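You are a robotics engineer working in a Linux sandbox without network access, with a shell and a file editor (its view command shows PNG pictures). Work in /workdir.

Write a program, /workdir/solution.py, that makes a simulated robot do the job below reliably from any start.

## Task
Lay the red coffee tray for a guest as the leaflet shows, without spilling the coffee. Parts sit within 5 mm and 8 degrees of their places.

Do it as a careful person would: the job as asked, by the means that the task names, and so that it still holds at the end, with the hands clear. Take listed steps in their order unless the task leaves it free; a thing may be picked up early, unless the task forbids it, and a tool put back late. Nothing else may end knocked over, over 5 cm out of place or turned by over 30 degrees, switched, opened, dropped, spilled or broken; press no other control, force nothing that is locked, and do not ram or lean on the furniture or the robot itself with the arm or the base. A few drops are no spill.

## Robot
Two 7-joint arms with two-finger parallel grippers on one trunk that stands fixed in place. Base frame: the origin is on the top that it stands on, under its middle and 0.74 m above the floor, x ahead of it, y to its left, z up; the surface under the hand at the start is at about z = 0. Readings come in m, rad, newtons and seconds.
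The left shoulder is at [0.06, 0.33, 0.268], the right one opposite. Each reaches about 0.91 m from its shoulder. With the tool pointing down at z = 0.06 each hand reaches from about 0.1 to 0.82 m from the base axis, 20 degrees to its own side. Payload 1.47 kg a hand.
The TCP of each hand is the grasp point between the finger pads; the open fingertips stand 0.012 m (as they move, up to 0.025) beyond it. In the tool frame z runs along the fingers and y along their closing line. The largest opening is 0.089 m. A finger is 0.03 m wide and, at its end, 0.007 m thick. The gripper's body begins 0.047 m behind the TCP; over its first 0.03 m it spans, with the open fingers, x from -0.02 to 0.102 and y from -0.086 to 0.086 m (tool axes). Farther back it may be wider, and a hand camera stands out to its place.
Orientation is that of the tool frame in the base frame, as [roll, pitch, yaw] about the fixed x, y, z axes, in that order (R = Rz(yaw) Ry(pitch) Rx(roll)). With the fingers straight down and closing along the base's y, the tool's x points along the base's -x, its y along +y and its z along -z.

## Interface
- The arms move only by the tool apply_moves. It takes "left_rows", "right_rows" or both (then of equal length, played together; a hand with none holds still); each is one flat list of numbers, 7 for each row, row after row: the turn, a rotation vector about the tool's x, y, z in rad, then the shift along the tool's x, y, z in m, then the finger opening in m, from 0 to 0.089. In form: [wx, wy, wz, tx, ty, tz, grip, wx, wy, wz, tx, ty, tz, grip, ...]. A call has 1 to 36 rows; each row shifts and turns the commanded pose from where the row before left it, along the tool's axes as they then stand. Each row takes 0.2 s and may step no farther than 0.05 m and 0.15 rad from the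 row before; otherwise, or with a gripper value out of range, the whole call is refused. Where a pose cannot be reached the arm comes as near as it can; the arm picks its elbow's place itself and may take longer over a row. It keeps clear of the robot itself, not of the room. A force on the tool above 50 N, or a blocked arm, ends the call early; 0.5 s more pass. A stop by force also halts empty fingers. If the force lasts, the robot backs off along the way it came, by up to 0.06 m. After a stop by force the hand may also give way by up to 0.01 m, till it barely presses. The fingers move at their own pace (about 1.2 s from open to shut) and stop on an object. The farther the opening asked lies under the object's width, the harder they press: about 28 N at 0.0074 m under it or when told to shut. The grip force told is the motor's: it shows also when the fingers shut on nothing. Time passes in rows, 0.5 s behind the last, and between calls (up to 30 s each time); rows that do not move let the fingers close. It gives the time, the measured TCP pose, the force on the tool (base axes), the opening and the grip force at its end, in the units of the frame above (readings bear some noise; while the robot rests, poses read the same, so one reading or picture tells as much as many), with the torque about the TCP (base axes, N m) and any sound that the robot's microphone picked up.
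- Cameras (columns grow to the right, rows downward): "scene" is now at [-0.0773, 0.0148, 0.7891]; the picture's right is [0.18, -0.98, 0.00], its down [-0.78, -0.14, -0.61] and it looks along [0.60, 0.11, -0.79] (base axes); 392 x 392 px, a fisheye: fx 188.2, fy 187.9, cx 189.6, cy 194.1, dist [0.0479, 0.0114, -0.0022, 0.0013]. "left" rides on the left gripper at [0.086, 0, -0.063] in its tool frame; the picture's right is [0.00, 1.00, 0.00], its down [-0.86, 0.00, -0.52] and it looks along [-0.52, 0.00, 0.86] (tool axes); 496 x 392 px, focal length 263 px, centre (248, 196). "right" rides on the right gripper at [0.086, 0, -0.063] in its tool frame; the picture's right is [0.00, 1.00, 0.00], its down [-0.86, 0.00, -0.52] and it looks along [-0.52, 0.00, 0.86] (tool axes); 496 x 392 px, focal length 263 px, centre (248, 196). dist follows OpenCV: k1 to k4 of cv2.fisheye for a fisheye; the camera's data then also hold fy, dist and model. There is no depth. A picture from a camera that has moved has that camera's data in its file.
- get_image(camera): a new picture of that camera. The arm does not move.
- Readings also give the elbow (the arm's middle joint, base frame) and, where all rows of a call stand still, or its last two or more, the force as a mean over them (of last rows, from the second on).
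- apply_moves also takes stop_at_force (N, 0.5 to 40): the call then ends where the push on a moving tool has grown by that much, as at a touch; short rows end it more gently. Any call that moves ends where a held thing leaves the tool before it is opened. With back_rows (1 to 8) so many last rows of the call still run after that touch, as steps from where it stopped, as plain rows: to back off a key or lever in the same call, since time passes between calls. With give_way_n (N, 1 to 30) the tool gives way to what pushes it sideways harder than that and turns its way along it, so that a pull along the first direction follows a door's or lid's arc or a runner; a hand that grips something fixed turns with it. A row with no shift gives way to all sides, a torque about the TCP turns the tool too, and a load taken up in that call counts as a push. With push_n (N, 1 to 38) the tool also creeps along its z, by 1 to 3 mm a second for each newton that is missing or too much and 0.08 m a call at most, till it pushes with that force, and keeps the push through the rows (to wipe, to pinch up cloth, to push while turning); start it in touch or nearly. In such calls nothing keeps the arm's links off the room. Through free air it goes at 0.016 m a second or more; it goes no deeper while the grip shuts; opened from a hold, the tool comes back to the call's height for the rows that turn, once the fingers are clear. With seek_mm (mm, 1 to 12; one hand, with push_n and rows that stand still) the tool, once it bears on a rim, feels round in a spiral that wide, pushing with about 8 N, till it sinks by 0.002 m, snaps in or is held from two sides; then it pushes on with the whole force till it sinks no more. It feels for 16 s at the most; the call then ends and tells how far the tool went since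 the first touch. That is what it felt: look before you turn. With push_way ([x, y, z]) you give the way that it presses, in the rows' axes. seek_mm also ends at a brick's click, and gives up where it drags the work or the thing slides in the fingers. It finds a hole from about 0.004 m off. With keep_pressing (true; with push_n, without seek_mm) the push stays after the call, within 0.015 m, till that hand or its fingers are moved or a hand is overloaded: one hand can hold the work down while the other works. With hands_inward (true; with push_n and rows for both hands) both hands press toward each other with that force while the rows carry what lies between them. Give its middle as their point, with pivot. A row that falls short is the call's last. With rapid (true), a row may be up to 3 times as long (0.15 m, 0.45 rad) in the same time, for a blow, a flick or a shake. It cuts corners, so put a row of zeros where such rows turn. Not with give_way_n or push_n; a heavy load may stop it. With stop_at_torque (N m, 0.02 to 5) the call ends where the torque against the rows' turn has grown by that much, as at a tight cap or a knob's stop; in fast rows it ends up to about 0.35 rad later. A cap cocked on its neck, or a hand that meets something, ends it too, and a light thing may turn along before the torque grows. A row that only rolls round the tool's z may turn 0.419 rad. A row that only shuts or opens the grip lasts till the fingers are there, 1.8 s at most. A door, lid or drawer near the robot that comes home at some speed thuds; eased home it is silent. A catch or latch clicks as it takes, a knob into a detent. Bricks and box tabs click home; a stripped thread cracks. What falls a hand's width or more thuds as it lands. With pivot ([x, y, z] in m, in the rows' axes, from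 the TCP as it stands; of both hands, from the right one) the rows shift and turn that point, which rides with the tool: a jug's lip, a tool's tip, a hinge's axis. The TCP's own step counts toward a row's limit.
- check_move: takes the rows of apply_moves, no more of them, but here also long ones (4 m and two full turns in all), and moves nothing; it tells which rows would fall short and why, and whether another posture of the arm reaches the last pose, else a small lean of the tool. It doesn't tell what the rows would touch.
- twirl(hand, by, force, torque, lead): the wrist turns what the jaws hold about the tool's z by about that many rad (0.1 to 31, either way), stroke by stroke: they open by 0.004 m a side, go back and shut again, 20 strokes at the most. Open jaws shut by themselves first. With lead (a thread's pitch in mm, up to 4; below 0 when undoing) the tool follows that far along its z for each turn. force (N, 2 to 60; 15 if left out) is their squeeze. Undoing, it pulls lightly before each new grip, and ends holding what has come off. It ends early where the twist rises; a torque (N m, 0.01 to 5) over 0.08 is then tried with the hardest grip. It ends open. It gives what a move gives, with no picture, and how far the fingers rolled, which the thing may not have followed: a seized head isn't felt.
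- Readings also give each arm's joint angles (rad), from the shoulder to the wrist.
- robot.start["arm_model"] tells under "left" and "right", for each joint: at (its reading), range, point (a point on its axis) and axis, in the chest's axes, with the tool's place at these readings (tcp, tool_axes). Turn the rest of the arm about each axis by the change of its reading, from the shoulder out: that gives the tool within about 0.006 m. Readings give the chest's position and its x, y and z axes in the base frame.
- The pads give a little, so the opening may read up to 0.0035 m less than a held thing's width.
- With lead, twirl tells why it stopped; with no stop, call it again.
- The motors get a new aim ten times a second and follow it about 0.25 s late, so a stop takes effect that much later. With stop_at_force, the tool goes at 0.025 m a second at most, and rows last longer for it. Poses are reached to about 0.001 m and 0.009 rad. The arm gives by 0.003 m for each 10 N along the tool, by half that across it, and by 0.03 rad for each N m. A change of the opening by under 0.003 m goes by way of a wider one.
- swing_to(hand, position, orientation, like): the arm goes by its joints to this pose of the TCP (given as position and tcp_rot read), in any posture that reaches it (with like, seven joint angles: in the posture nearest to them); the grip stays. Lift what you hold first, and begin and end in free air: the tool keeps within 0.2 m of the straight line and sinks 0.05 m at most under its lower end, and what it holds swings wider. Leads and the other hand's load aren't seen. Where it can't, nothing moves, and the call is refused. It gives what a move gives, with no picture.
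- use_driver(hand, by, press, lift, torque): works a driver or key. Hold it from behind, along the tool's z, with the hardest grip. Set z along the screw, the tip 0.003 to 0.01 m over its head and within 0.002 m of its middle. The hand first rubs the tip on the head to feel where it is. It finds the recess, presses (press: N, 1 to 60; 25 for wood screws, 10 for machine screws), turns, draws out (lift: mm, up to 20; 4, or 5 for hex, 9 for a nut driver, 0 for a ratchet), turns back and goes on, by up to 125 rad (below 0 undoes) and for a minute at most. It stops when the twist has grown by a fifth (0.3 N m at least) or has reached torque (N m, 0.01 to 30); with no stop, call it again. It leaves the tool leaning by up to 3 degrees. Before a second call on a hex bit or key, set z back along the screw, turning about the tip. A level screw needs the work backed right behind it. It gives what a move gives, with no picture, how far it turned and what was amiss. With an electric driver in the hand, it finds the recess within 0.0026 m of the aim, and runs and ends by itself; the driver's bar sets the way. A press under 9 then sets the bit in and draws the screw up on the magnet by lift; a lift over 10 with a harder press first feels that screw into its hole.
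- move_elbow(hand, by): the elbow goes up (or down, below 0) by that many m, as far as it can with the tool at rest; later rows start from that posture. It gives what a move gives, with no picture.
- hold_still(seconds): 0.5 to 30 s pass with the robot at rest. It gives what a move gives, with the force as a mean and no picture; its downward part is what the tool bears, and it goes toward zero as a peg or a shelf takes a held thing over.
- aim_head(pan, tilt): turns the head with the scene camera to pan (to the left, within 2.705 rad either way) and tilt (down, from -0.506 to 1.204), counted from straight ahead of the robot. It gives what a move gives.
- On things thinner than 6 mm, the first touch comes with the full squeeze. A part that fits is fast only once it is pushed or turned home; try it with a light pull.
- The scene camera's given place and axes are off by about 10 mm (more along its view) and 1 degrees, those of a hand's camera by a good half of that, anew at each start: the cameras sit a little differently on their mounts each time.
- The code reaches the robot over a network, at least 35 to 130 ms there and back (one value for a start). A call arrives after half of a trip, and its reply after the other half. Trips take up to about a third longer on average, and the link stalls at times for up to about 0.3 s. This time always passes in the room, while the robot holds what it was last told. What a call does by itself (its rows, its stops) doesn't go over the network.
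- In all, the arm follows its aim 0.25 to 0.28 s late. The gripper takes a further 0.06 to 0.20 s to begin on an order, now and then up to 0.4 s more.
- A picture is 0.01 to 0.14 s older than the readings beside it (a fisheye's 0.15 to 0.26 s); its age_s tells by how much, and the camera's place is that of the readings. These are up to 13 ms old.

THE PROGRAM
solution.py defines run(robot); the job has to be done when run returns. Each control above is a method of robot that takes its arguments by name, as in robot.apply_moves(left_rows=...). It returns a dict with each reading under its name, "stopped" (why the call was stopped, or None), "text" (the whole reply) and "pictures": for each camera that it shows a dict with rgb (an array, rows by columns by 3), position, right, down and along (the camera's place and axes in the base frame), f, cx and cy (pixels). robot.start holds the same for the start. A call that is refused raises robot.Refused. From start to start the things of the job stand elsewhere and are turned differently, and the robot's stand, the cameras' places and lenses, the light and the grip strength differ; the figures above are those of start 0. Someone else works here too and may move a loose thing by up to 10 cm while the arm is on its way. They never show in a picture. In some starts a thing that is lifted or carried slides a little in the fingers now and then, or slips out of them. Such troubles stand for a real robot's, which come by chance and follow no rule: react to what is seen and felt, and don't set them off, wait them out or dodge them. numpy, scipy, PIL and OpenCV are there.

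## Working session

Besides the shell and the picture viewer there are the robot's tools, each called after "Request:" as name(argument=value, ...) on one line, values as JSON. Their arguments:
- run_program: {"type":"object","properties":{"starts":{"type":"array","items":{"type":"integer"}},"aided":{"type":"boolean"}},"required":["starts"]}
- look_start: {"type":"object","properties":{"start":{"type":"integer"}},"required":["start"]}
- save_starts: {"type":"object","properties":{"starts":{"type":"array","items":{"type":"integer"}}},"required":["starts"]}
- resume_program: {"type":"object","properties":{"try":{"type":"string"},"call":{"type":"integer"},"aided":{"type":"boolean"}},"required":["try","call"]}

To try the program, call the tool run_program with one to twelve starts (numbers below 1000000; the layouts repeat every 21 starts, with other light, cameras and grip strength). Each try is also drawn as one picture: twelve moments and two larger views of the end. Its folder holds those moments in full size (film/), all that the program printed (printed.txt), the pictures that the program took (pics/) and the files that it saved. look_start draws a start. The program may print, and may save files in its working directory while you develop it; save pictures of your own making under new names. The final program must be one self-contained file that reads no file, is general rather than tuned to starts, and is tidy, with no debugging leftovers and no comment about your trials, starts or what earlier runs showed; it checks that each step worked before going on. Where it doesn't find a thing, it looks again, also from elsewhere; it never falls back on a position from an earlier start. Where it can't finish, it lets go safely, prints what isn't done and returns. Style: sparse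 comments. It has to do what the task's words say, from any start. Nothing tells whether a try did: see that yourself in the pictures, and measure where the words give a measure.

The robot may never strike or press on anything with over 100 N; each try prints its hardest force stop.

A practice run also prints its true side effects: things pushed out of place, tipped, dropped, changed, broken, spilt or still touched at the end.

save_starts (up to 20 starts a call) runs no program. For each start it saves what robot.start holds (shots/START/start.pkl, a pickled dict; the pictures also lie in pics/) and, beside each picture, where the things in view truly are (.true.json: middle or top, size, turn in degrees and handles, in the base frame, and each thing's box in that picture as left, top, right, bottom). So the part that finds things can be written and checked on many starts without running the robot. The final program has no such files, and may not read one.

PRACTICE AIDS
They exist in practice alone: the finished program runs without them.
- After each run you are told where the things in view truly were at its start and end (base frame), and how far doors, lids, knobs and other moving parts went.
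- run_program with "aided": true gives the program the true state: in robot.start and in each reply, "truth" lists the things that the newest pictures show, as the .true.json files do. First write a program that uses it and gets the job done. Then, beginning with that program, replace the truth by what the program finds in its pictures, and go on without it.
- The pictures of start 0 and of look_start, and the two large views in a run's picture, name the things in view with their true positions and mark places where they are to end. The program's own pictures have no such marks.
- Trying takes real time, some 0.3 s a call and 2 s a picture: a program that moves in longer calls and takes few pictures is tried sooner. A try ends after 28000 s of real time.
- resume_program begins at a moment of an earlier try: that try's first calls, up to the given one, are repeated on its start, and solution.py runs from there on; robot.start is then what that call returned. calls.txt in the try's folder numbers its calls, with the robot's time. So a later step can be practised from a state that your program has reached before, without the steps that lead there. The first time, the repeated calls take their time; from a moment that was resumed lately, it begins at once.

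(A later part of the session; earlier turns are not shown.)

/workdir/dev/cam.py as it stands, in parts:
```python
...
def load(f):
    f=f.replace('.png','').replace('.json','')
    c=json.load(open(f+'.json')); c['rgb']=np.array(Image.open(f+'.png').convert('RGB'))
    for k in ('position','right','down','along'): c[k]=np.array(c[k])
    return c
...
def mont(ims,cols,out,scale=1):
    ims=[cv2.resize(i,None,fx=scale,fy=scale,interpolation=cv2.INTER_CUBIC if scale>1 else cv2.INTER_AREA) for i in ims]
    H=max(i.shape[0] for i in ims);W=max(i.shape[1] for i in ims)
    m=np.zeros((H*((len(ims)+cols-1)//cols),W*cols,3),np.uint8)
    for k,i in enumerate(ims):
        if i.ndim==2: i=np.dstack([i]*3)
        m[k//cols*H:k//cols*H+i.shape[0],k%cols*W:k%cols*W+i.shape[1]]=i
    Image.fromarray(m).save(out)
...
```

View /workdir/runs/011_start3/film.png

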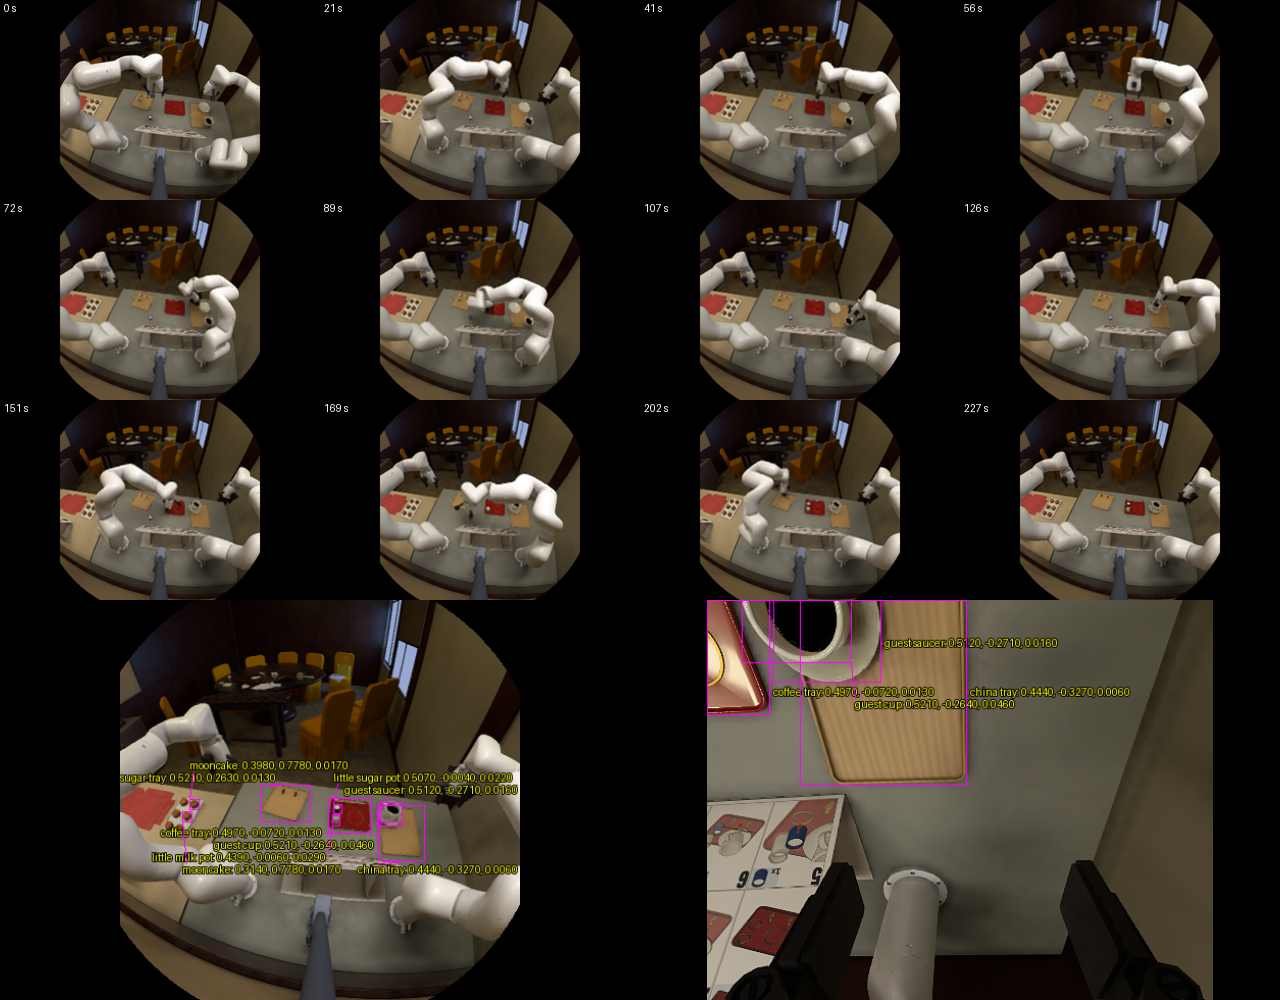

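Request:
run_program(starts=[9,10,11,12,13,14,15,16,17,18,19], aided=true)

```text
start 9: the program ran to its end; ended at 226 s after 166 calls; force stops 0; side effects: none; picture: runs/012_start9/film.png
truly, at the start (base frame, m): coffee tray middle [0.474, -0.09, 0.013], turned 94.0 degrees; guest saucer middle [0.514, -0.413, 0.016], turned -32.0 degrees; guest cup middle [0.331, -0.376, 0.039], turned -161.0 degrees; little milk pot middle [0.604, 0.058, 0.024], turned 120.0 degrees; little sugar pot middle [0.591, 0.202, 0.017], turned -130.0 degrees; birch stirrer middle [0.484, 0.208, 0.02], turned 96.0 degrees; coffee service leaflet middle [0.191, 0.02, 0.133], turned 86.0 degrees; sugar tray middle [0.429, 0.202, 0.013], turned 96.0 degrees; china tray middle [0.449, -0.358, 0.006], turned 87.0 degrees
truly, at the end (base frame, m): coffee tray middle [0.474, -0.09, 0.013], turned 94.0 degrees; guest saucer middle [0.457, -0.117, 0.016], turned 4.0 degrees; guest cup middle [0.466, -0.108, 0.046], turned 56.0 degrees; little milk pot middle [0.545, 0.071, 0.024], turned 120.0 degrees; little sugar pot middle [0.481, -0.021, 0.022], turned -166.0 degrees; birch stirrer middle [0.539, -0.085, 0.02], turned 94.0 degrees; china tray middle [0.449, -0.358, 0.006], turned 87.0 degrees; sugar tray middle [0.429, 0.202, 0.013], turned 96.0 degrees; mooncake middle [0.398, 0.778, 0.017], turned -90.0 degrees; mooncake middle [0.314, 0.778, 0.017], turned -67.0 degrees
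saucer right off [2.3 0.8 2. ] -0.0 2
cup right off [ 0.1 -2.4  2.5] 2.0 2
milk left off [  87.7 -138.1   -5. ] 26.0 0
sugar left off [ 0.3  0.2 -0. ] 0.0 0
stirrer left off [0.5 0.8 0. ] 0.0 0
leaflet moved [0. 0. 0.]

start 10: the program ran to its end; ended at 238 s after 175 calls; force stops 0; side effects: none; picture: runs/012_start10/film.png
truly, at the start (base frame, m): coffee tray middle [0.45, -0.134, 0.013], turned 3.0 degrees; guest saucer middle [0.536, -0.377, 0.015], turned 113.0 degrees; guest cup middle [0.358, -0.367, 0.039], turned 67.0 degrees; little milk pot middle [0.591, 0.082, 0.024], turned 164.0 degrees; little sugar pot middle [0.371, 0.196, 0.022], turned 119.0 degrees; birch stirrer middle [0.497, 0.16, 0.02], turned 84.0 degrees; sugar tray middle [0.442, 0.165, 0.013], turned 84.0 degrees; china tray middle [0.453, -0.403, 0.006], turned 89.0 degrees; coffee service leaflet middle [0.202, -0.039, 0.133], turned 88.0 degrees
truly, at the end (base frame, m): coffee tray middle [0.45, -0.134, 0.013], turned 3.0 degrees; guest saucer middle [0.421, -0.118, 0.015], turned -97.0 degrees; guest cup middle [0.431, -0.126, 0.044], turned -37.0 degrees; little milk pot middle [0.515, -0.075, 0.029], turned 3.0 degrees; little sugar pot middle [0.517, -0.143, 0.022], turned 84.0 degrees; birch stirrer middle [0.453, -0.2, 0.02], turned 3.0 degrees; china tray middle [0.453, -0.403, 0.006], turned 89.0 degrees; mooncake middle [0.398, 0.728, 0.017], turned -90.0 degrees; mooncake middle [0.314, 0.728, 0.017], turned -67.0 degrees; sugar tray middle [0.442, 0.165, 0.013], turned 84.0 degrees; mooncake middle [0.23, 0.728, 0.017], turned -44.0 degrees; cake platter middle [0.314, 0.77, 0.006], turned 90.0 degrees
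saucer right off [-0.1 -0.5 -0. ] -0.0 0
cup right off [ 0.3 -0.4  0.5] 0.0 0
milk left off [-0.  -0.5  0. ] 0.0 0
sugar right off [-1.6 -0.5 -0. ] 0.0 0
stirrer right off [-0.5 -0.1  0. ] 0.0 0
leaflet moved [0. 0. 0.]

start 11: the program ran to its end; ended at 225 s after 177 calls; force stops 0; side effects: none; picture: runs/012_start11/film.png
truly, at the start (base frame, m): coffee tray middle [0.525, -0.036, 0.013], turned 89.0 degrees; guest saucer middle [0.557, -0.322, 0.015], turned 136.0 degrees; guest cup middle [0.378, -0.309, 0.039], turned 91.0 degrees; little milk pot middle [0.608, 0.218, 0.024], turned -27.0 degrees; little sugar pot middle [0.545, 0.168, 0.017], turned -160.0 degrees; birch stirrer middle [0.505, 0.35, 0.02], turned 81.0 degrees; coffee service leaflet middle [0.177, -0.006, 0.133], turned 85.0 degrees; china tray middle [0.484, -0.282, 0.006], turned 81.0 degrees; sugar tray middle [0.451, 0.358, 0.013], turned 81.0 degrees
truly, at the end (base frame, m): coffee tray middle [0.525, -0.037, 0.013], turned 89.0 degrees; guest saucer middle [0.506, -0.067, 0.015], turned 172.0 degrees; guest cup middle [0.514, -0.056, 0.045], turned 49.0 degrees; little milk pot middle [0.471, 0.033, 0.029], turned 92.0 degrees; little sugar pot middle [0.539, 0.031, 0.022], turned 179.0 degrees; birch stirrer middle [0.59, -0.038, 0.02], turned 89.0 degrees; sugar tray middle [0.451, 0.358, 0.013], turned 81.0 degrees; china tray middle [0.484, -0.282, 0.006], turned 81.0 degrees
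saucer right off [-3.3  0.5  0. ] 0.0 0
cup right off [1.1 1.2 1.5] 0.0 0
milk left off [ 0.  -0.8  0. ] 3.0 0
sugar left off [-0.8 -0.8 -0. ] 0.0 0
stirrer left off [-0.9  1.   0. ] 0.0 0
leaflet moved [0. 0. 0.]

start 12: the program ran to its end; ended at 214 s after 165 calls; force stops 0; side effects: none; picture: runs/012_start12/film.png
truly, at the start (base frame, m): coffee tray middle [0.445, -0.016, 0.013], turned 165.0 degrees; guest saucer middle [0.526, -0.293, 0.015], turned 76.0 degrees; guest cup middle [0.392, -0.251, 0.039], turned 76.0 degrees; little milk pot middle [0.504, 0.418, 0.029], turned -57.0 degrees; little sugar pot middle [0.571, 0.185, 0.017], turned 20.0 degrees; birch stirrer middle [0.541, 0.341, 0.02], turned 67.0 degrees; china tray middle [0.466, -0.278, 0.006], turned 76.0 degrees; coffee service leaflet middle [0.18, 0.063, 0.133], turned 90.0 degrees; sugar tray middle [0.49, 0.362, 0.013], turned 67.0 degrees
truly, at the end (base frame, m): coffee tray middle [0.445, -0.016, 0.013], turned 165.0 degrees; guest saucer middle [0.466, -0.04, 0.015], turned 115.0 degrees; guest cup middle [0.459, -0.03, 0.044], turned 125.0 degrees; little milk pot middle [0.365, -0.053, 0.029], turned 165.0 degrees; little sugar pot middle [0.383, 0.013, 0.022], turned -15.0 degrees; birch stirrer middle [0.462, 0.047, 0.02], turned -15.0 degrees; sugar tray middle [0.49, 0.362, 0.013], turned 67.0 degrees; china tray middle [0.466, -0.278, 0.006], turned 76.0 degrees
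saucer right off [ 1.5 -0.3 -0. ] -0.0 0
cup right off [-0.3 -0.   0.5] 0.0 0
milk left off [-0.3  0.4  0. ] 0.0 0
sugar left off [-0.6  0.  -0. ] -0.0 0
stirrer left off [-0.1  0.7  0. ] 0.0 0
leaflet moved [0. 0. 0.]

start 13: the program ran to its end; ended at 217 s after 177 calls; force stops 0; side effects: none; picture: runs/012_start13/film.png
truly, at the start (base frame, m): coffee tray middle [0.484, -0.061, 0.013], turned -131.0 degrees; guest saucer middle [0.568, -0.361, 0.016], turned -126.0 degrees; guest cup middle [0.387, -0.417, 0.039], turned -96.0 degrees; little milk pot middle [0.441, 0.207, 0.029], turned 161.0 degrees; little sugar pot middle [0.62, 0.181, 0.017], turned 66.0 degrees; birch stirrer middle [0.478, 0.267, 0.02], turned 94.0 degrees; sugar tray middle [0.423, 0.263, 0.013], turned 94.0 degrees; coffee service leaflet middle [0.193, -0.016, 0.133], turned 92.0 degrees; china tray middle [0.469, -0.389, 0.006], turned 76.0 degrees
truly, at the end (base frame, m): coffee tray middle [0.484, -0.061, 0.013], turned -131.0 degrees; guest saucer middle [0.517, -0.05, 0.015], turned -90.0 degrees; guest cup middle [0.406, -0.33, 0.039], turned -114.0 degrees; little milk pot middle [0.482, -0.149, 0.029], turned -134.0 degrees; little sugar pot middle [0.43, -0.104, 0.022], turned 21.0 degrees; birch stirrer middle [0.435, -0.017, 0.02], turned 49.0 degrees; china tray middle [0.469, -0.388, 0.006], turned 76.0 degrees; sugar tray middle [0.423, 0.263, 0.013], turned 94.0 degrees; mooncake middle [0.398, 0.778, 0.017], turned -90.0 degrees; mooncake middle [0.314, 0.778, 0.017], turned -67.0 degrees
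saucer right off [-2.  -0.3 -0. ] 0.0 0
cup right off [146.6 248.7  -4.5] 57.0 0
milk right off [-0.3  0.2  0. ] -3.0 0
sugar left off [-0.1 -0.5 -0. ] 0.0 0
stirrer right off [-1.1  0.2  0. ] 0.0 0
leaflet moved [0. 0. 0.]

start 14: the program ran to its end; ended at 236 s after 190 calls; force stops 0; side effects: none; picture: runs/012_start14/film.png
truly, at the start (base frame, m): coffee tray middle [0.407, -0.055, 0.013], turned 179.0 degrees; guest saucer middle [0.565, -0.302, 0.015], turned 49.0 degrees; guest cup middle [0.393, -0.329, 0.039], turned 102.0 degrees; little milk pot middle [0.611, -0.116, 0.024], turned 41.0 degrees; little sugar pot middle [0.556, 0.056, 0.017], turned 110.0 degrees; birch stirrer middle [0.582, 0.205, 0.02], turned 92.0 degrees; sugar tray middle [0.527, 0.203, 0.013], turned 92.0 degrees; china tray middle [0.493, -0.352, 0.006], turned 98.0 degrees; coffee service leaflet middle [0.167, -0.025, 0.133], turned 89.0 degrees
truly, at the end (base frame, m): coffee tray middle [0.407, -0.055, 0.013], turned 179.0 degrees; guest saucer middle [0.434, -0.072, 0.015], turned -70.0 degrees; guest cup middle [0.426, -0.064, 0.045], turned 139.0 degrees; little milk pot middle [0.339, -0.111, 0.029], turned 178.0 degrees; little sugar pot middle [0.34, -0.042, 0.022], turned 89.0 degrees; birch stirrer middle [0.409, 0.012, 0.02], turned -1.0 degrees; china tray middle [0.493, -0.352, 0.006], turned 98.0 degrees; mooncake middle [0.398, 0.728, 0.017], turned -90.0 degrees; mooncake middle [0.314, 0.728, 0.017], turned -67.0 degrees; sugar tray middle [0.527, 0.203, 0.013], turned 92.0 degrees; mooncake middle [0.23, 0.728, 0.017], turned -44.0 degrees; cake platter middle [0.314, 0.77, 0.006], turned 90.0 degrees
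saucer right off [ 0.7 -1.5  1. ] 0.0 2
cup right off [-1.2 -0.8  1.5] 0.0 0
milk right off [-1.   1.2  0. ] -1.0 0
sugar left off [-0.8  0.2 -0. ] -0.0 0
stirrer left off [-0.8 -1.   0. ] 0.0 0
leaflet moved [0.005 0.019 0.   ]

start 15: the program ran to its end; ended at 224 s after 173 calls; force stops 0; side effects: none; picture: runs/012_start15/film.png
truly, at the start (base frame, m): coffee tray middle [0.482, -0.094, 0.013], turned 156.0 degrees; guest saucer middle [0.544, -0.414, 0.016], turned -88.0 degrees; guest cup middle [0.394, -0.363, 0.039], turned -17.0 degrees; little milk pot middle [0.502, 0.091, 0.024], turned 69.0 degrees; little sugar pot middle [0.595, 0.308, 0.017], turned 110.0 degrees; birch stirrer middle [0.487, 0.286, 0.02], turned 104.0 degrees; sugar tray middle [0.433, 0.273, 0.013], turned 104.0 degrees; coffee service leaflet middle [0.183, 0.025, 0.133], turned 85.0 degrees; china tray middle [0.48, -0.361, 0.006], turned 88.0 degrees
truly, at the end (base frame, m): coffee tray middle [0.482, -0.094, 0.013], turned 156.0 degrees; guest saucer middle [0.5, -0.12, 0.015], turned -55.0 degrees; guest cup middle [0.495, -0.109, 0.045], turned 115.0 degrees; little milk pot middle [0.397, -0.118, 0.029], turned 156.0 degrees; little sugar pot middle [0.424, -0.056, 0.022], turned 56.0 degrees; birch stirrer middle [0.509, -0.035, 0.02], turned 156.0 degrees; china tray middle [0.48, -0.361, 0.006], turned 88.0 degrees; sugar tray middle [0.433, 0.273, 0.013], turned 104.0 degrees; mooncake middle [0.398, 0.778, 0.017], turned -90.0 degrees; mooncake middle [0.314, 0.778, 0.017], turned -67.0 degrees
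saucer right off [ 1.  -1.6 -0. ] 0.0 0
cup right off [-0.4 -0.1  1.5] -1.0 0
milk left off [-0.1  0.5  0. ] 0.0 0
sugar left off [ 0.4  0.9 -0. ] -0.0 0
stirrer left off [-0.7  1.1  0. ] 0.0 0
leaflet moved [0. 0. 0.]

start 16: the program ran to its end; ended at 227 s after 190 calls; force stops 0; side effects: none; picture: runs/012_start16/film.png
truly, at the start (base frame, m): coffee tray middle [0.501, -0.107, 0.013], turned 152.0 degrees; guest saucer middle [0.538, -0.381, 0.015], turned 87.0 degrees; guest cup middle [0.381, -0.349, 0.039], turned -79.0 degrees; little milk pot middle [0.324, 0.095, 0.024], turned -36.0 degrees; little sugar pot middle [0.32, 0.219, 0.017], turned -8.0 degrees; birch stirrer middle [0.522, 0.245, 0.02], turned 86.0 degrees; china tray middle [0.476, -0.378, 0.006], turned 87.0 degrees; sugar tray middle [0.467, 0.249, 0.013], turned 86.0 degrees; coffee service leaflet middle [0.173, 0.021, 0.133], turned 94.0 degrees
truly, at the end (base frame, m): coffee tray middle [0.501, -0.107, 0.013], turned 152.0 degrees; guest saucer middle [0.515, -0.135, 0.017], turned 121.0 degrees; guest cup middle [0.512, -0.124, 0.046], turned 113.0 degrees; little milk pot middle [0.414, -0.125, 0.029], turned 152.0 degrees; little sugar pot middle [0.447, -0.064, 0.022], turned -37.0 degrees; birch stirrer middle [0.533, -0.049, 0.02], turned 152.0 degrees; china tray middle [0.476, -0.378, 0.006], turned 87.0 degrees; sugar tray middle [0.467, 0.249, 0.013], turned 86.0 degrees; mooncake middle [0.398, 0.778, 0.017], turned -90.0 degrees; mooncake middle [0.314, 0.778, 0.017], turned -67.0 degrees
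saucer right off [2.5 0.1 2. ] -0.0 3
cup right off [-1.2 -1.6  2.5] 1.0 3
milk right off [0.4 0.7 0. ] 0.0 0
sugar right off [-0.1 -0.6 -0. ] 0.0 0
stirrer left off [-1.  -0.2  0. ] 0.0 0
leaflet moved [0. 0. 0.]

start 17: the program crashed; ended at 195 s after 151 calls; force stops 0; side effects: none; picture: runs/012_start17/film.png
truly, at the start (base frame, m): coffee tray middle [0.492, 0.046, 0.013], turned -138.0 degrees; guest saucer middle [0.536, -0.276, 0.015], turned 89.0 degrees; guest cup middle [0.385, -0.188, 0.039], turned 164.0 degrees; little milk pot middle [0.618, 0.356, 0.024], turned -118.0 degrees; little sugar pot middle [0.301, 0.297, 0.017], turned 162.0 degrees; birch stirrer middle [0.519, 0.339, 0.02], turned 92.0 degrees; sugar tray middle [0.464, 0.337, 0.013], turned 92.0 degrees; coffee service leaflet middle [0.177, -0.004, 0.133], turned 94.0 degrees; china tray middle [0.469, -0.249, 0.006], turned 90.0 degrees
truly, at the end (base frame, m): coffee tray middle [0.492, 0.045, 0.013], turned -138.0 degrees; guest saucer middle [0.524, 0.053, 0.015], turned 143.0 degrees; guest cup middle [0.512, 0.052, 0.045], turned -178.0 degrees; little milk pot middle [0.479, -0.041, 0.029], turned -138.0 degrees; little sugar pot middle [0.434, 0.01, 0.022], turned 132.0 degrees; coffee service leaflet middle [0.177, -0.004, 0.133], turned 94.0 degrees; china tray middle [0.469, -0.249, 0.006], turned 90.0 degrees; sugar tray middle [0.464, 0.337, 0.013], turned 92.0 degrees
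saucer right off [-0.5 -1.8  1. ] -0.0 2
cup left off [-0.5  0.6  1.5] 0.0 0
milk left off [-0.1 -0.   0. ] 0.0 0
sugar right off [-0.8 -0.1 -0. ] -0.0 0
Traceback (most recent call last):
  File "solution.py", line 571, in run
    Job(robot).run()
    ~~~~~~~~~~~~~~^^
  File "solution.py", line 559, in run
    self.lay(name)
    ~~~~~~~~^^^^^^
  File "solution.py", line 474, in lay
    plan = self.plan(name, goal)
  File "solution.py", line 465, in plan
    raise Trouble(f"no way to carry the {name}")
<run_path>.Trouble: no way to carry the stirrer

start 18: the program ran to its end; ended at 221 s after 172 calls; force stops 0; side effects: none; picture: runs/012_start18/film.png
truly, at the start (base frame, m): coffee tray middle [0.45, -0.013, 0.013], turned 166.0 degrees; guest saucer middle [0.583, -0.273, 0.016], turned -71.0 degrees; guest cup middle [0.373, -0.266, 0.039], turned 146.0 degrees; little milk pot middle [0.468, 0.463, 0.024], turned -123.0 degrees; little sugar pot middle [0.605, 0.179, 0.017], turned 2.0 degrees; birch stirrer middle [0.489, 0.237, 0.02], turned 69.0 degrees; sugar tray middle [0.438, 0.257, 0.013], turned 69.0 degrees; china tray middle [0.491, -0.255, 0.006], turned 85.0 degrees; coffee service leaflet middle [0.185, -0.04, 0.133], turned 89.0 degrees
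truly, at the end (base frame, m): coffee tray middle [0.451, -0.013, 0.013], turned 166.0 degrees; guest saucer middle [0.474, -0.035, 0.015], turned -43.0 degrees; guest cup middle [0.468, -0.027, 0.045], turned 119.0 degrees; little milk pot middle [0.371, -0.052, 0.029], turned 166.0 degrees; little sugar pot middle [0.387, 0.014, 0.022], turned -37.0 degrees; birch stirrer middle [0.466, 0.051, 0.02], turned 166.0 degrees; china tray middle [0.491, -0.255, 0.006], turned 85.0 degrees; sugar tray middle [0.438, 0.257, 0.013], turned 69.0 degrees
saucer right off [-0.6 -2.5  1. ] 0.0 2
cup left off [-2.4  1.7  1.5] -7.0 0
milk left off [-0.8  1.   0. ] 0.0 0
sugar left off [-0.3  1.  -0. ] 0.0 0
stirrer left off [-0.  0.  0.] 0.0 0
leaflet moved [0. 0. 0.]

start 19: the program ran to its end; ended at 234 s after 173 calls; force stops 0; side effects: none; picture: runs/012_start19/film.png
truly, at the start (base frame, m): coffee tray middle [0.43, 0.002, 0.013], turned -93.0 degrees; guest saucer middle [0.529, -0.345, 0.015], turned -159.0 degrees; guest cup middle [0.372, -0.239, 0.039], turned 116.0 degrees; little milk pot middle [0.31, 0.205, 0.024], turned -117.0 degrees; little sugar pot middle [0.549, 0.379, 0.017], turned 110.0 degrees; birch stirrer middle [0.533, 0.254, 0.02], turned 77.0 degrees; china tray middle [0.443, -0.296, 0.006], turned 87.0 degrees; sugar tray middle [0.479, 0.266, 0.013], turned 77.0 degrees; coffee service leaflet middle [0.167, -0.055, 0.133], turned 93.0 degrees
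truly, at the end (base frame, m): coffee tray middle [0.43, 0.002, 0.013], turned -93.0 degrees; guest saucer middle [0.449, 0.031, 0.015], turned -115.0 degrees; guest cup middle [0.441, 0.022, 0.044], turned -132.0 degrees; little milk pot middle [0.482, -0.069, 0.029], turned -93.0 degrees; little sugar pot middle [0.415, -0.065, 0.022], turned -63.0 degrees; birch stirrer middle [0.365, 0.004, 0.02], turned -93.0 degrees; china tray middle [0.443, -0.296, 0.006], turned 87.0 degrees; sugar tray middle [0.479, 0.266, 0.013], turned 77.0 degrees; mooncake middle [0.398, 0.778, 0.017], turned -90.0 degrees; mooncake middle [0.314, 0.778, 0.017], turned -67.0 degrees
saucer right off [-2.  -0.5  1. ] -0.0 2
cup left off [-0.5  0.1  0.5] 1.0 0
milk right off [ 0.2 -0.4  0. ] 0.0 0
sugar left off [-0.3  0.5 -0. ] 0.0 0
stirrer left off [1.4 1.  0. ] 0.0 0
leaflet moved [0. 0. 0.]
```

```bash
cd /workdir; for d in runs/011_start* runs/012_start*; do echo == $d; grep -i "stopped\|sound\|hear" $d/log.txt | cut -c1-60,150-330; done; echo; grep -B8 -A3 "milk held0" runs/012_start9/log.txt | cut -c1-260; echo; grep -A9 "cup held0" runs/012_start13/log.txt | cut -c1-300; echo;  grep -A12 "cup held0" runs/012_start18/log.txt | cut -c1-300; ls runs/012_start9 runs/012_start9/pics | head -30; du -sh runs
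```

```text
== runs/011_start1
 122.0 r play<feel<lay                          p[ 0.4198 -0.3] w0.083 g26.6 ([0.432, -0.095, 0.045], 15.0, 0) stopped in row 9 (right hand): the force on the tool changed by as much as was asked; the commanded pose now lies on the row's lin
 148.7 r play<feel<lay                          p[0.4436 0.0. ] w0.0336 g27.4 ([0.444, 0.001, 0.029], 54.0, 0) stopped in row 7 (right hand): the force on the tool changed by as much as was asked; the commanded pose now lies on the row's lin
 174.8 r play<feel<lay                          p[ 0.4999 -0  0.1] w0.0335 g27.5 ([0.5, -0.039, 0.022], 154.0, 0) stopped in row 6 (right hand): the force on the tool changed by as much as was asked; the commanded pose now lies on the row's 
== runs/011_start2
 125.8 l play<feel<lay                          p[0.5446 0.1.1] w0.0829 g27.1 ([0.538, 0.092, 0.045], -124.0, 0) stopped in row 10 (left hand): the force on the tool changed by as much as was asked; the commanded pose now lies on the row's l
 185.4 r play<feel<lay                          p[ 0.5279 -0.7] w0.0341 g28.1 ([0.528, 0.0, 0.022], 116.0, 0) stopped in row 10 (right hand): the force on the tool changed by as much as was asked; the commanded pose now lies on the row's lin
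== runs/011_start3
  83.5 r play<move<lay                          p[ 0.4625 -01.1  0.1] w0.0001 g19.2 ([0.512, -0.271, 0.016], -151.0, 2) stopped in row 12 (right hand): the held thing left the tool; the commanded pose is now the measured one
 122.5 r play<feel<lay                          p[ 0.5119 -0 -2.7] w0.0825 g23.0 ([0.522, -0.263, 0.047], 50.0, 3) stopped in row 5 (right hand): the force on the tool changed by as much as was asked; the commanded pose now lies on the row's
 156.2 l play<feel<lay                          p[ 0.4388 -0 -0.2] w0.0335 g23.5 ([0.439, -0.006, 0.029], 92.0, 0) stopped in row 10 (left hand): the force on the tool changed by as much as was asked; the commanded pose now lies on the row's
 185.1 r play<feel<lay                          p[ 0.5067 -0  0.4] w0.0336 g24.0 ([0.507, -0.004, 0.022], 48.0, 0) stopped in row 7 (right hand): the force on the tool changed by as much as was asked; the commanded pose now lies on the row's
== runs/011_start4
 122.4 r play<feel<lay                          p[0.4538 0.0 w0.0828 g27.5 ([0.452, 0.022, 0.044], -97.0, 0) stopped in row 11 (right hand): the force on the tool changed by as much as was asked; the commanded pose now lies on the row's line
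 160.8 l play<feel<lay                          p[ 0.5378 -0  0.6] w0.0337 g28.0 ([0.539, -0.026, 0.029], -57.0, 0) stopped in row 11 (left hand): the force on the tool changed by as much as was asked; the commanded pose now lies on the row'
 191.5 l play<feel<lay                          p[ 0.4806 -0.5] w0.0335 g28.1 ([0.48, -0.063, 0.022], -138.0, 0) stopped in row 10 (left hand): the force on the tool changed by as much as was asked; the commanded pose now lies on the row's l
== runs/011_start5
  81.6 r play<move<lay                          p[ 0.5203 -00.7 -1.7] w0.005 g23.4 ([0.456, -0.155, 0.12], 107.0, 13) stopped in row 19 (right hand): the arm was blocked (upper arm on something outside); the commanded pose is now the measure
 130.3 l play<feel<lay                          p[0.5076 0.0.6] w0.0829 g24.1 ([0.517, 0.006, 0.045], -40.0, 0) stopped in row 11 (left hand): the force on the tool changed by as much as was asked; the commanded pose now lies on the row's li
 157.3 r play<feel<lay                          p[0.6022 0.0 w0.0337 g25.5 ([0.602, 0.056, 0.029], 1.0, 0) stopped in row 10 (right hand): the force on the tool changed by as much as was asked; the commanded pose now lies on the row's line, 
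 189.9 l play<feel<lay                          p[ 0.6023 -0 -0.8] w0.0342 g24.9 ([0.602, -0.012, 0.022], -129.0, 0) stopped in row 11 (left hand): the force on the tool changed by as much as was asked; the commanded pose now lies on the row
== runs/011_start6
 125.9 r play<feel<lay                          p[0.4821 0.1. ] w0.0826 g27.8 ([0.473, 0.156, 0.045], -132.0, 0) stopped in row 10 (right hand): the force on the tool changed by as much as was asked; the commanded pose now lies on the row's 
 161.6 l play<feel<lay                          p[0.515  0.0.7] w0.0336 g27.9 ([0.515, 0.069, 0.029], -92.0, 0) stopped in row 10 (left hand): the force on the tool changed by as much as was asked; the commanded pose now lies on the row's li
 188.3 l play<feel<lay                          p[0.448  0.0 w0.0341 g27.5 ([0.448, 0.072, 0.022], -2.0, 0) stopped in row 10 (left hand): the force on the tool changed by as much as was asked; the commanded pose now lies on the row's line, 
== runs/011_start7
 119.2 l play<move<lay                          p[ 0.3764 -0 -0.6] w0.009 g1.4 ([0.381, -0.198, 0.039], 77.0, 0) stopped in row 5 (left hand): the held thing left the tool; the commanded pose is now the measured one
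 167.6 l play<feel<lay                          p[0.5757 0.0.2] w0.034 g26.6 ([0.576, 0.038, 0.029], -89.0, 0) stopped in row 10 (left hand): the force on the tool changed by as much as was asked; the commanded pose now lies on the row's lin
 197.8 l play<feel<lay                          p[0.506  0.0.2] w0.0335 g28.3 ([0.506, 0.037, 0.022], 132.0, 0) stopped in row 10 (left hand): the force on the tool changed by as much as was asked; the commanded pose now lies on the row's li
== runs/011_start8
 121.9 l play<feel<lay                          p[0.5098 0.0.7] w0.083 g27.0 ([0.502, 0.02, 0.045], -126.0, 0) stopped in row 10 (left hand): the force on the tool changed by as much as was asked; the commanded pose now lies on the row's lin
 154.9 r play<feel<lay                          p[ 0.5519 -0 -0.3] w0.0339 g28.3 ([0.552, -0.063, 0.029], -86.0, 0) stopped in row 9 (right hand): the force on the tool changed by as much as was asked; the commanded pose now lies on the row'
 187.9 l play<feel<lay                          p[ 0.483  -0 -0.9] w0.0339 g28.2 ([0.483, -0.066, 0.022], 74.0, 0) stopped in row 10 (left hand): the force on the tool changed by as much as was asked; the commanded pose now lies on the row's
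== runs/012_start10
 138.7 r play<feel<lay                          p[ 0.421  -0.7] w0.083 g24.4 ([0.431, -0.126, 0.044], -37.0, 0) stopped in row 8 (right hand): the force on the tool changed by as much as was asked; the commanded pose now lies on the row's li
 167.9 l play<feel<lay                          p[ 0.5156 -0  0.9] w0.0336 g24.8 ([0.515, -0.075, 0.029], 3.0, 0) stopped in row 9 (left hand): the force on the tool changed by as much as was asked; the commanded pose now lies on the row's l
 199.3 r play<feel<lay                          p[ 0.5183 -0.6] w0.0337 g24.8 ([0.517, -0.143, 0.022], 84.0, 0) stopped in row 6 (right hand): the force on the tool changed by as much as was asked; the commanded pose now lies on the row's li
== runs/012_start11
 125.9 r play<feel<lay                          p[ 0.5083 -0 -1.9] w0.083 g27.1 ([0.514, -0.057, 0.045], 49.0, 1) stopped in row 11 (right hand): the force on the tool changed by as much as was asked; the commanded pose now lies on the row's
 158.3 l play<feel<lay                          p[0.47   0.0.0335 g27.5 ([0.471, 0.033, 0.029], 92.0, 0) stopped in row 10 (left hand): the force on the tool changed by as much as was asked; the commanded pose now lies on the row's line, as 
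 187.5 l play<feel<lay                          p[0.5387 0.0 w0.0339 g28.1 ([0.539, 0.031, 0.022], 179.0, 0) stopped in row 10 (left hand): the force on the tool changed by as much as was asked; the commanded pose now lies on the row's line,
== runs/012_start12
 119.2 r play<feel<lay                          p[ 0.4662 -0.4] w0.0827 g19.7 ([0.459, -0.03, 0.044], 125.0, 0) stopped in row 10 (right hand): the force on the tool changed by as much as was asked; the commanded pose now lies on the row's l
 152.3 l play<feel<lay                          p[ 0.3645 -0. ] w0.0335 g19.5 ([0.365, -0.053, 0.029], 165.0, 0) stopped in row 10 (left hand): the force on the tool changed by as much as was asked; the commanded pose now lies on the row's l
 180.6 l play<feel<lay                          p[0.3831 0.0.2] w0.0339 g20.2 ([0.383, 0.013, 0.022], -15.0, 0) stopped in row 10 (left hand): the force on the tool changed by as much as was asked; the commanded pose now lies on the row's li
== runs/012_start13
 110.2 r play<move<lay                          p[ 0.4448 -05 -0.7 -0.5] w0.0061 g1.5 ([0.406, -0.33, 0.039], -114.0, 0) stopped in row 14 (right hand): the held thing left the tool; the commanded pose is now the measured one
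 149.3 r play<feel<lay                          p[ 0.4818 -0  0.5] w0.0336 g21.3 ([0.482, -0.149, 0.029], -134.0, 0) stopped in row 10 (right hand): the force on the tool changed by as much as was asked; the commanded pose now lies on the ro
 177.0 l play<feel<lay                          p[ 0.431  -0  0.2] w0.0336 g22.2 ([0.431, -0.104, 0.022], 21.0, 0) stopped in row 9 (left hand): the force on the tool changed by as much as was asked; the commanded pose now lies on the row's 
== runs/012_start14
 135.5 r play<feel<lay                          p[ 0.434  -0 -3.4] w0.0828 g27.0 ([0.425, -0.064, 0.045], 139.0, 1) stopped in row 9 (right hand): the force on the tool changed by as much as was asked; the commanded pose now lies on the row'
 167.1 r play<feel<lay                          p[ 0.3395 -0 -0.9] w0.0335 g28.0 ([0.339, -0.111, 0.03], 179.0, 0) stopped in row 8 (right hand): the force on the tool changed by as much as was asked; the commanded pose now lies on the row's
 197.3 l play<feel<lay                          p[ 0.3398 -0  0.2] w0.034 g28.2 ([0.34, -0.042, 0.022], 89.0, 0) stopped in row 9 (left hand): the force on the tool changed by as much as was asked; the commanded pose now lies on the row's li
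== runs/012_start15
 125.8 r play<feel<lay                          p[ 0.5001 -0 -2.4] w0.0828 g27.1 ([0.495, -0.109, 0.045], 115.0, 0) stopped in row 10 (right hand): the force on the tool changed by as much as was asked; the commanded pose now lies on the row
 154.0 l play<feel<lay                          p[ 0.3993 -0.1] w0.0338 g27.7 ([0.397, -0.118, 0.029], 156.0, 0) stopped in row 10 (left hand): the force on the tool changed by as much as was asked; the commanded pose now lies on the row's l
 185.1 l play<feel<lay                          p[ 0.425  -0.7] w0.0337 g28.1 ([0.424, -0.056, 0.022], 56.0, 0) stopped in row 10 (left hand): the force on the tool changed by as much as was asked; the commanded pose now lies on the row's li
== runs/012_start16
 130.7 r play<feel<lay                          p[ 0.5161 -0 -2.1] w0.0826 g26.2 ([0.511, -0.124, 0.047], 112.0, 0) stopped in row 9 (right hand): the force on the tool changed by as much as was asked; the commanded pose now lies on the row'
 159.4 r play<feel<lay                          p[ 0.4145 -0.4] w0.0336 g26.8 ([0.414, -0.125, 0.029], 152.0, 0) stopped in row 7 (right hand): the force on the tool changed by as much as was asked; the commanded pose now lies on the row's l
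 187.6 r play<feel<lay                          p[ 0.4475 -0  0.2] w0.0336 g26.7 ([0.448, -0.063, 0.025], -37.0, 0) stopped in row 4 (right hand): the force on the tool changed by as much as was asked; the commanded pose now lies on the row'
== runs/012_start17
 124.6 l play<feel<lay                          p[0.5253 0.0 w0.0828 g27.3 ([0.512, 0.052, 0.045], -178.0, 0) stopped in row 11 (left hand): the force on the tool changed by as much as was asked; the commanded pose now lies on the row's line
 157.7 l play<feel<lay                          p[ 0.4786 -0.5] w0.0336 g28.0 ([0.479, -0.041, 0.029], -138.0, 0) stopped in row 10 (left hand): the force on the tool changed by as much as was asked; the commanded pose now lies on the row's 
 190.3 r play<feel<lay                          p[0.4336 0.0 w0.0341 g28.0 ([0.434, 0.01, 0.022], 132.0, 0) stopped in row 10 (right hand): the force on the tool changed by as much as was asked; the commanded pose now lies on the row's line,
== runs/012_start18
 125.6 l play<feel<lay                          p[ 0.475  -0 -1.9] w0.0825 g25.4 ([0.468, -0.026, 0.046], 119.0, 2) stopped in row 6 (left hand): the force on the tool changed by as much as was asked; the commanded pose now lies on the row's
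 157.9 l play<feel<lay                          p[ 0.3697 -0  0.4] w0.0338 g28.1 ([0.371, -0.052, 0.029], 166.0, 0) stopped in row 7 (left hand): the force on the tool changed by as much as was asked; the commanded pose now lies on the row's
 186.2 l play<feel<lay                          p[0.3881 0.0.1] w0.0335 g27.9 ([0.387, 0.014, 0.022], -37.0, 1) stopped in row 9 (left hand): the force on the tool changed by as much as was asked; the commanded pose now lies on the row's lin
== runs/012_start19
 122.5 l play<feel<lay                          p[0.4488 0.0.2] w0.0828 g27.1 ([0.44, 0.022, 0.045], -132.0, 0) stopped in row 9 (left hand): the force on the tool changed by as much as was asked; the commanded pose now lies on the row's lin
 154.1 r play<feel<lay                          p[ 0.4822 -0  0.2] w0.034 g27.6 ([0.482, -0.069, 0.029], -93.0, 0) stopped in row 10 (right hand): the force on the tool changed by as much as was asked; the commanded pose now lies on the row'
 191.5 l play<feel<lay                          p[ 0.415  -0  0.3] w0.0337 g27.7 ([0.415, -0.065, 0.022], -63.0, 0) stopped in row 10 (left hand): the force on the tool changed by as much as was asked; the commanded pose now lies on the row'
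== runs/012_start9
  89.3 r play<feel<lay                          p[ 0.417  -0.8] w0.0053 g26.9 ([0.457, -0.117, 0.017], 4.0, 4) stopped in row 11 (right hand): the force on the tool changed by as much as was asked; the commanded pose now lies on the row's li
 132.1 r play<feel<lay                          p[ 0.4581 -0 -3. ] w0.0829 g26.7 ([0.466, -0.107, 0.047], 55.0, 0) stopped in row 9 (right hand): the force on the tool changed by as much as was asked; the commanded pose now lies on the row's
 187.6 l play<feel<lay                          p[ 0.4813 -0.2] w0.0336 g29.2 ([0.481, -0.021, 0.022], -166.0, 0) stopped in row 10 (left hand): the force on the tool changed by as much as was asked; the commanded pose now lies on the row's 

 141.2 l swing<travel<lay                       p[0.6043 0.0569 0.1597] e[ 204.3 -403.1 -140.3] q[ 0.52  0.53 -0.07  1.52  0.04  1.09  0.09] F[ 1.1 -0.1 -0.6] w0.0888 g0.1 ([0.604, 0.058, 0.024], 120.0, 0) 
 142.2 l play<move<travel                       p[0.6047 0.0574 0.1269] e[ 0.7 -0.6 -0.5] q[ 0.52  0.56 -0.07  1.56  0.04  1.02  0.09] F[0.2 0.5 0.3] w0.0888 g0.0 ([0.604, 0.058, 0.024], 120.0, 0) 
       picture 28 milk hover
 143.4 l play<move<lay                          p[0.6043 0.0583 0.0853] e[0.3 0.3 0.9] q[ 0.51  0.62 -0.06  1.6   0.04  0.92  0.09] F[-0.2 -0.5  0.4] w0.0543 g0.0 ([0.555, 0.069, 0.024], 120.0, 0) 
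 144.2 l play<set_grip<lay                      p[0.604  0.0584 0.085 ] e[0.  0.4 0.6] q[ 0.51  0.62 -0.06  1.6   0.04  0.92  0.09] F[0.6 0.5 0.2] w0.0543 g0.1 ([0.545, 0.071, 0.024], 120.0, 0) 
       picture 29 milk near
 147.2 l play<feel<lay                          p[0.6041 0.0581 0.0368] e[ 0.1  0.1 -0.6] q[ 0.51  0.7  -0.05  1.62  0.04  0.83  0.09] F[-0.2 -0.3 -0.1] w0.0543 g0.0 ([0.545, 0.071, 0.024], 120.0, 0) 
 148.9 l play<set_grip<lay                      p[0.604  0.0582 0.0369] e[ 0.   0.2 -0.5] q[ 0.51  0.7  -0.05  1.62  0.04  0.83  0.09] F[ 0.2  0.8 -0.2] w0.0 g17.0 ([0.545, 0.071, 0.024], 120.0, 0) 
       picture 30 milk held0
 150.4 l play<move<lay                          p[0.6041 0.0571 0.0633] e[ 0.1 -0.9 -0.1] q[ 0.51  0.65 -0.06  1.61  0.04  0.88  0.09] F[-0.5  0.7 -0.4] w0.0 g16.6 ([0.545, 0.071, 0.024], 120.0, 0) 
       picture 31 milk held1
 153.4 l play<move<lay                          p[ 0.4136 -0.0257  0.0641] e[0.1 0.2 0.7] q[ 0.69  0.35  0.1   2.11 -0.06  0.69  0.03] F[ 0.5  0.9 -0.1] w0.0 g17.2 ([0.545, 0.071, 0.024], 120.0, 0) 

       picture 23 cup held0
 106.9 r play<move<lay                          p[ 0.3872 -0.4039  0.0946] e[-0.2  0.5 -0.4] q[-0.22 -0.22 -0.    2.7   0.    0.65 -1.69] F[ 1.1 -0.3 -3.6] w0.0827 g21.8 ([0.386, -0.417, 0.074], -96.0, 0) 
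       picture 24 cup held1
 110.2 r play<move<lay                          p[ 0.4448 -0.2515  0.0952] e[ -72.3 -202.4    0.2] q[-0.08 -0.03  0.28  2.5   0.01  0.67 -0.71] F[ 1.5 -0.7 -0.5] w0.0061 g1.5 ([0.406, -0.33, 0.039], -114.0, 0) stopped in row 14 (right hand): the held thing left the tool; the commanded pose is now th
       picture 25 cup held2
 116.6 r play<move<lay                          p[ 0.5169 -0.0499  0.0753] e[-0.2 -0.8  0.7] q[ 0.28  0.44  0.29  1.95 -0.17  0.78  0.51] F[-0.4 -0.1 -1.1] w0.0 g17.9 ([0.406, -0.33, 0.039], -114.0, 0) 
 117.3 r play<settle<lay                        p[ 0.5161 -0.0486  0.0742] e[-1.3 -0.2  0.2] q[ 0.28  0.44  0.29  1.95 -0.17  0.78  0.52] F[ 0.  -0.3 -0.6] w0.0 g17.7 ([0.406, -0.33, 0.039], -114.0, 0) 
 118.0 r play<settle<lay                        p[ 0.5183 -0.0491  0.0747] e[-0.  -0.3  0.3] q[ 0.28  0.44  0.29  1.95 -0.17  0.78  0.51] F[ 0.9 -0.4  0.2] w0.0 g17.7 ([0.406, -0.33, 0.039], -114.0, 0) 
 118.8 r play<settle<lay                        p[ 0.5183 -0.0489  0.0748] e[ 0.8 -0.2  0.5] q[ 0.28  0.44  0.29  1.95 -0.17  0.78  0.51] F[ 0.   1.3 -0.3] w0.0 g17.6 ([0.406, -0.33, 0.039], -114.0, 0) 
 119.5 r play<settle<lay                        p[ 0.5171 -0.0497  0.0752] e[ 0.5 -0.9  1.1] q[ 0.28  0.44  0.29  1.95 -0.17  0.78  0.51] F[ 0.  -0.3 -0.5] w0.0 g17.9 ([0.406, -0.33, 0.039], -114.0, 0) 

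       picture 23 cup held0
 115.6 l play<move<lay                          p[ 0.3834 -0.273   0.0943] e[-0.2  0.4 -0.7] q[ 1.06  0.91  0.04  1.07 -0.04  1.16  0.5 ] F[-0.6  0.2 -3.1] w0.0828 g27.0 ([0.373, -0.266, 0.073], 146.0, 0) 
       picture 24 cup held1
 120.1 l play<move<lay                          p[ 0.474  -0.0361  0.0955] e[-0.1 -0.4  0.5] q[ 0.7   0.43  0.03  1.87 -0.02  0.84 -0.21] F[-0.7  0.1 -2.4] w0.0828 g26.3 ([0.467, -0.026, 0.07], 122.0, 1) 
       picture 25 cup held2
 121.4 l play<move<lay                          p[ 0.4739 -0.0353  0.0747] e[-0.2  0.4  0.1] q[ 0.69  0.46  0.03  1.88 -0.02  0.79 -0.21] F[ 0.2 -0.4 -2.7] w0.0825 g25.5 ([0.467, -0.026, 0.048], 119.0, 2) 
 122.2 l play<settle<lay                        p[ 0.4738 -0.0353  0.0749] e[-0.5  0.8  0.4] q[ 0.69  0.46  0.03  1.89 -0.02  0.79 -0.21] F[ 0.8 -0.1 -2.5] w0.0825 g25.8 ([0.467, -0.026, 0.048], 119.0, 2) 
 123.0 l play<settle<lay                        p[ 0.4739 -0.0363  0.0736] e[-0.6  0.2 -0.7] q[ 0.7   0.47  0.03  1.88 -0.02  0.79 -0.2 ] F[ 1.  -0.9 -3.3] w0.0825 g25.5 ([0.467, -0.027, 0.047], 119.0, 2) 
 123.8 l play<settle<lay                        p[ 0.4741 -0.0362  0.0747] e[-0.6 -0.  -0.4] q[ 0.7   0.46  0.03  1.88 -0.02  0.8  -0.2 ] F[ 0.4  0.2 -4.1] w0.0825 g25.6 ([0.467, -0.027, 0.048], 119.0, 2) 
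 125.6 l play<feel<lay                          p[ 0.475  -0.0365  0.072 ] e[ 0.3 -0.3 14.9] q[ 0.69  0.47  0.04  1.88 -0.02  0.79 -0.21] F[ 0.  -0.5 -1.9] w0.0825 g25.4 ([0.468, -0.026, 0.046], 119.0, 2) stopped in row 6 (left hand): the force on the tool changed by as much as was asked; the comman
 126.6 l play<set_grip<lay                      p[ 0.4752 -0.0365  0.0722] e[0.2 0.  0.2] q[ 0.69  0.47  0.04  1.88 -0.02  0.79 -0.21] F[-0.5  0.5  0.4] w0.0889 g0.1 ([0.468, -0.027, 0.045], 119.0, 0) 
 128.6 l play<move<lay                          p[ 0.4754 -0.0369  0.1118] e[ 0.4 -0.4 -0.2] q[ 0.69  0.41  0.04  1.85 -0.02  0.88 -0.21] F[0.8 0.1 0.9] w0.0889 g0.0 ([0.468, -0.027, 0.045], 119.0, 0) 
       picture 26 cup left
runs/012_start9:
calls.txt
film
film.png
log.txt
pics
printed.txt
shots.pkl
solution.py

runs/012_start9/pics:
000_left.json
000_left.png
000_right.json
000_right.png
000_scene.json
000_scene.png
002_left.json
002_left.png
004_left.json
004_left.png
009_left.json
009_left.png
012_left.json
012_left.png
016_left.json
016_left.png
019_left.json
019_left.png
024_right.json
365M	runs
```

```bash
cd /workdir; cat > dev/data.py <<'EOF'
import glob, pickle, os, sys, numpy as np
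sys.path.insert(0, '/workdir/dev')
from cam import load, mont
RUNS = {int(d.split('start')[1]): d for d in sorted(glob.glob('/workdir/runs/01[012]_start*'))}
def shots(start=None, d=None):
    d = d or RUNS[start]
    S = pickle.load(open(d + '/shots.pkl', 'rb'))
    F = sorted(f for f in glob.glob(d + '/pics/*.png') if not os.path.basename(f).startswith('000'))
    assert len(F) == len(S), (len(F), len(S))
    for s, f in zip(S, F):
        s['pic'] = load(f); s['file'] = f
    return S
EOF
python3 -c "
import sys; sys.path.insert(0,'dev')
from data import *
import cv2
S=shots(9)
ims=[]
for s in S:
    im=s['pic']['rgb'].copy(); cv2.putText(im,s['tag']+' '+s['hand'][0],(5,25),0,0.9,(255,255,0),2); ims.append(im)
mont(ims,8,'dev/v.png',0.48)
print(len(S))
"
```

```text
50
```

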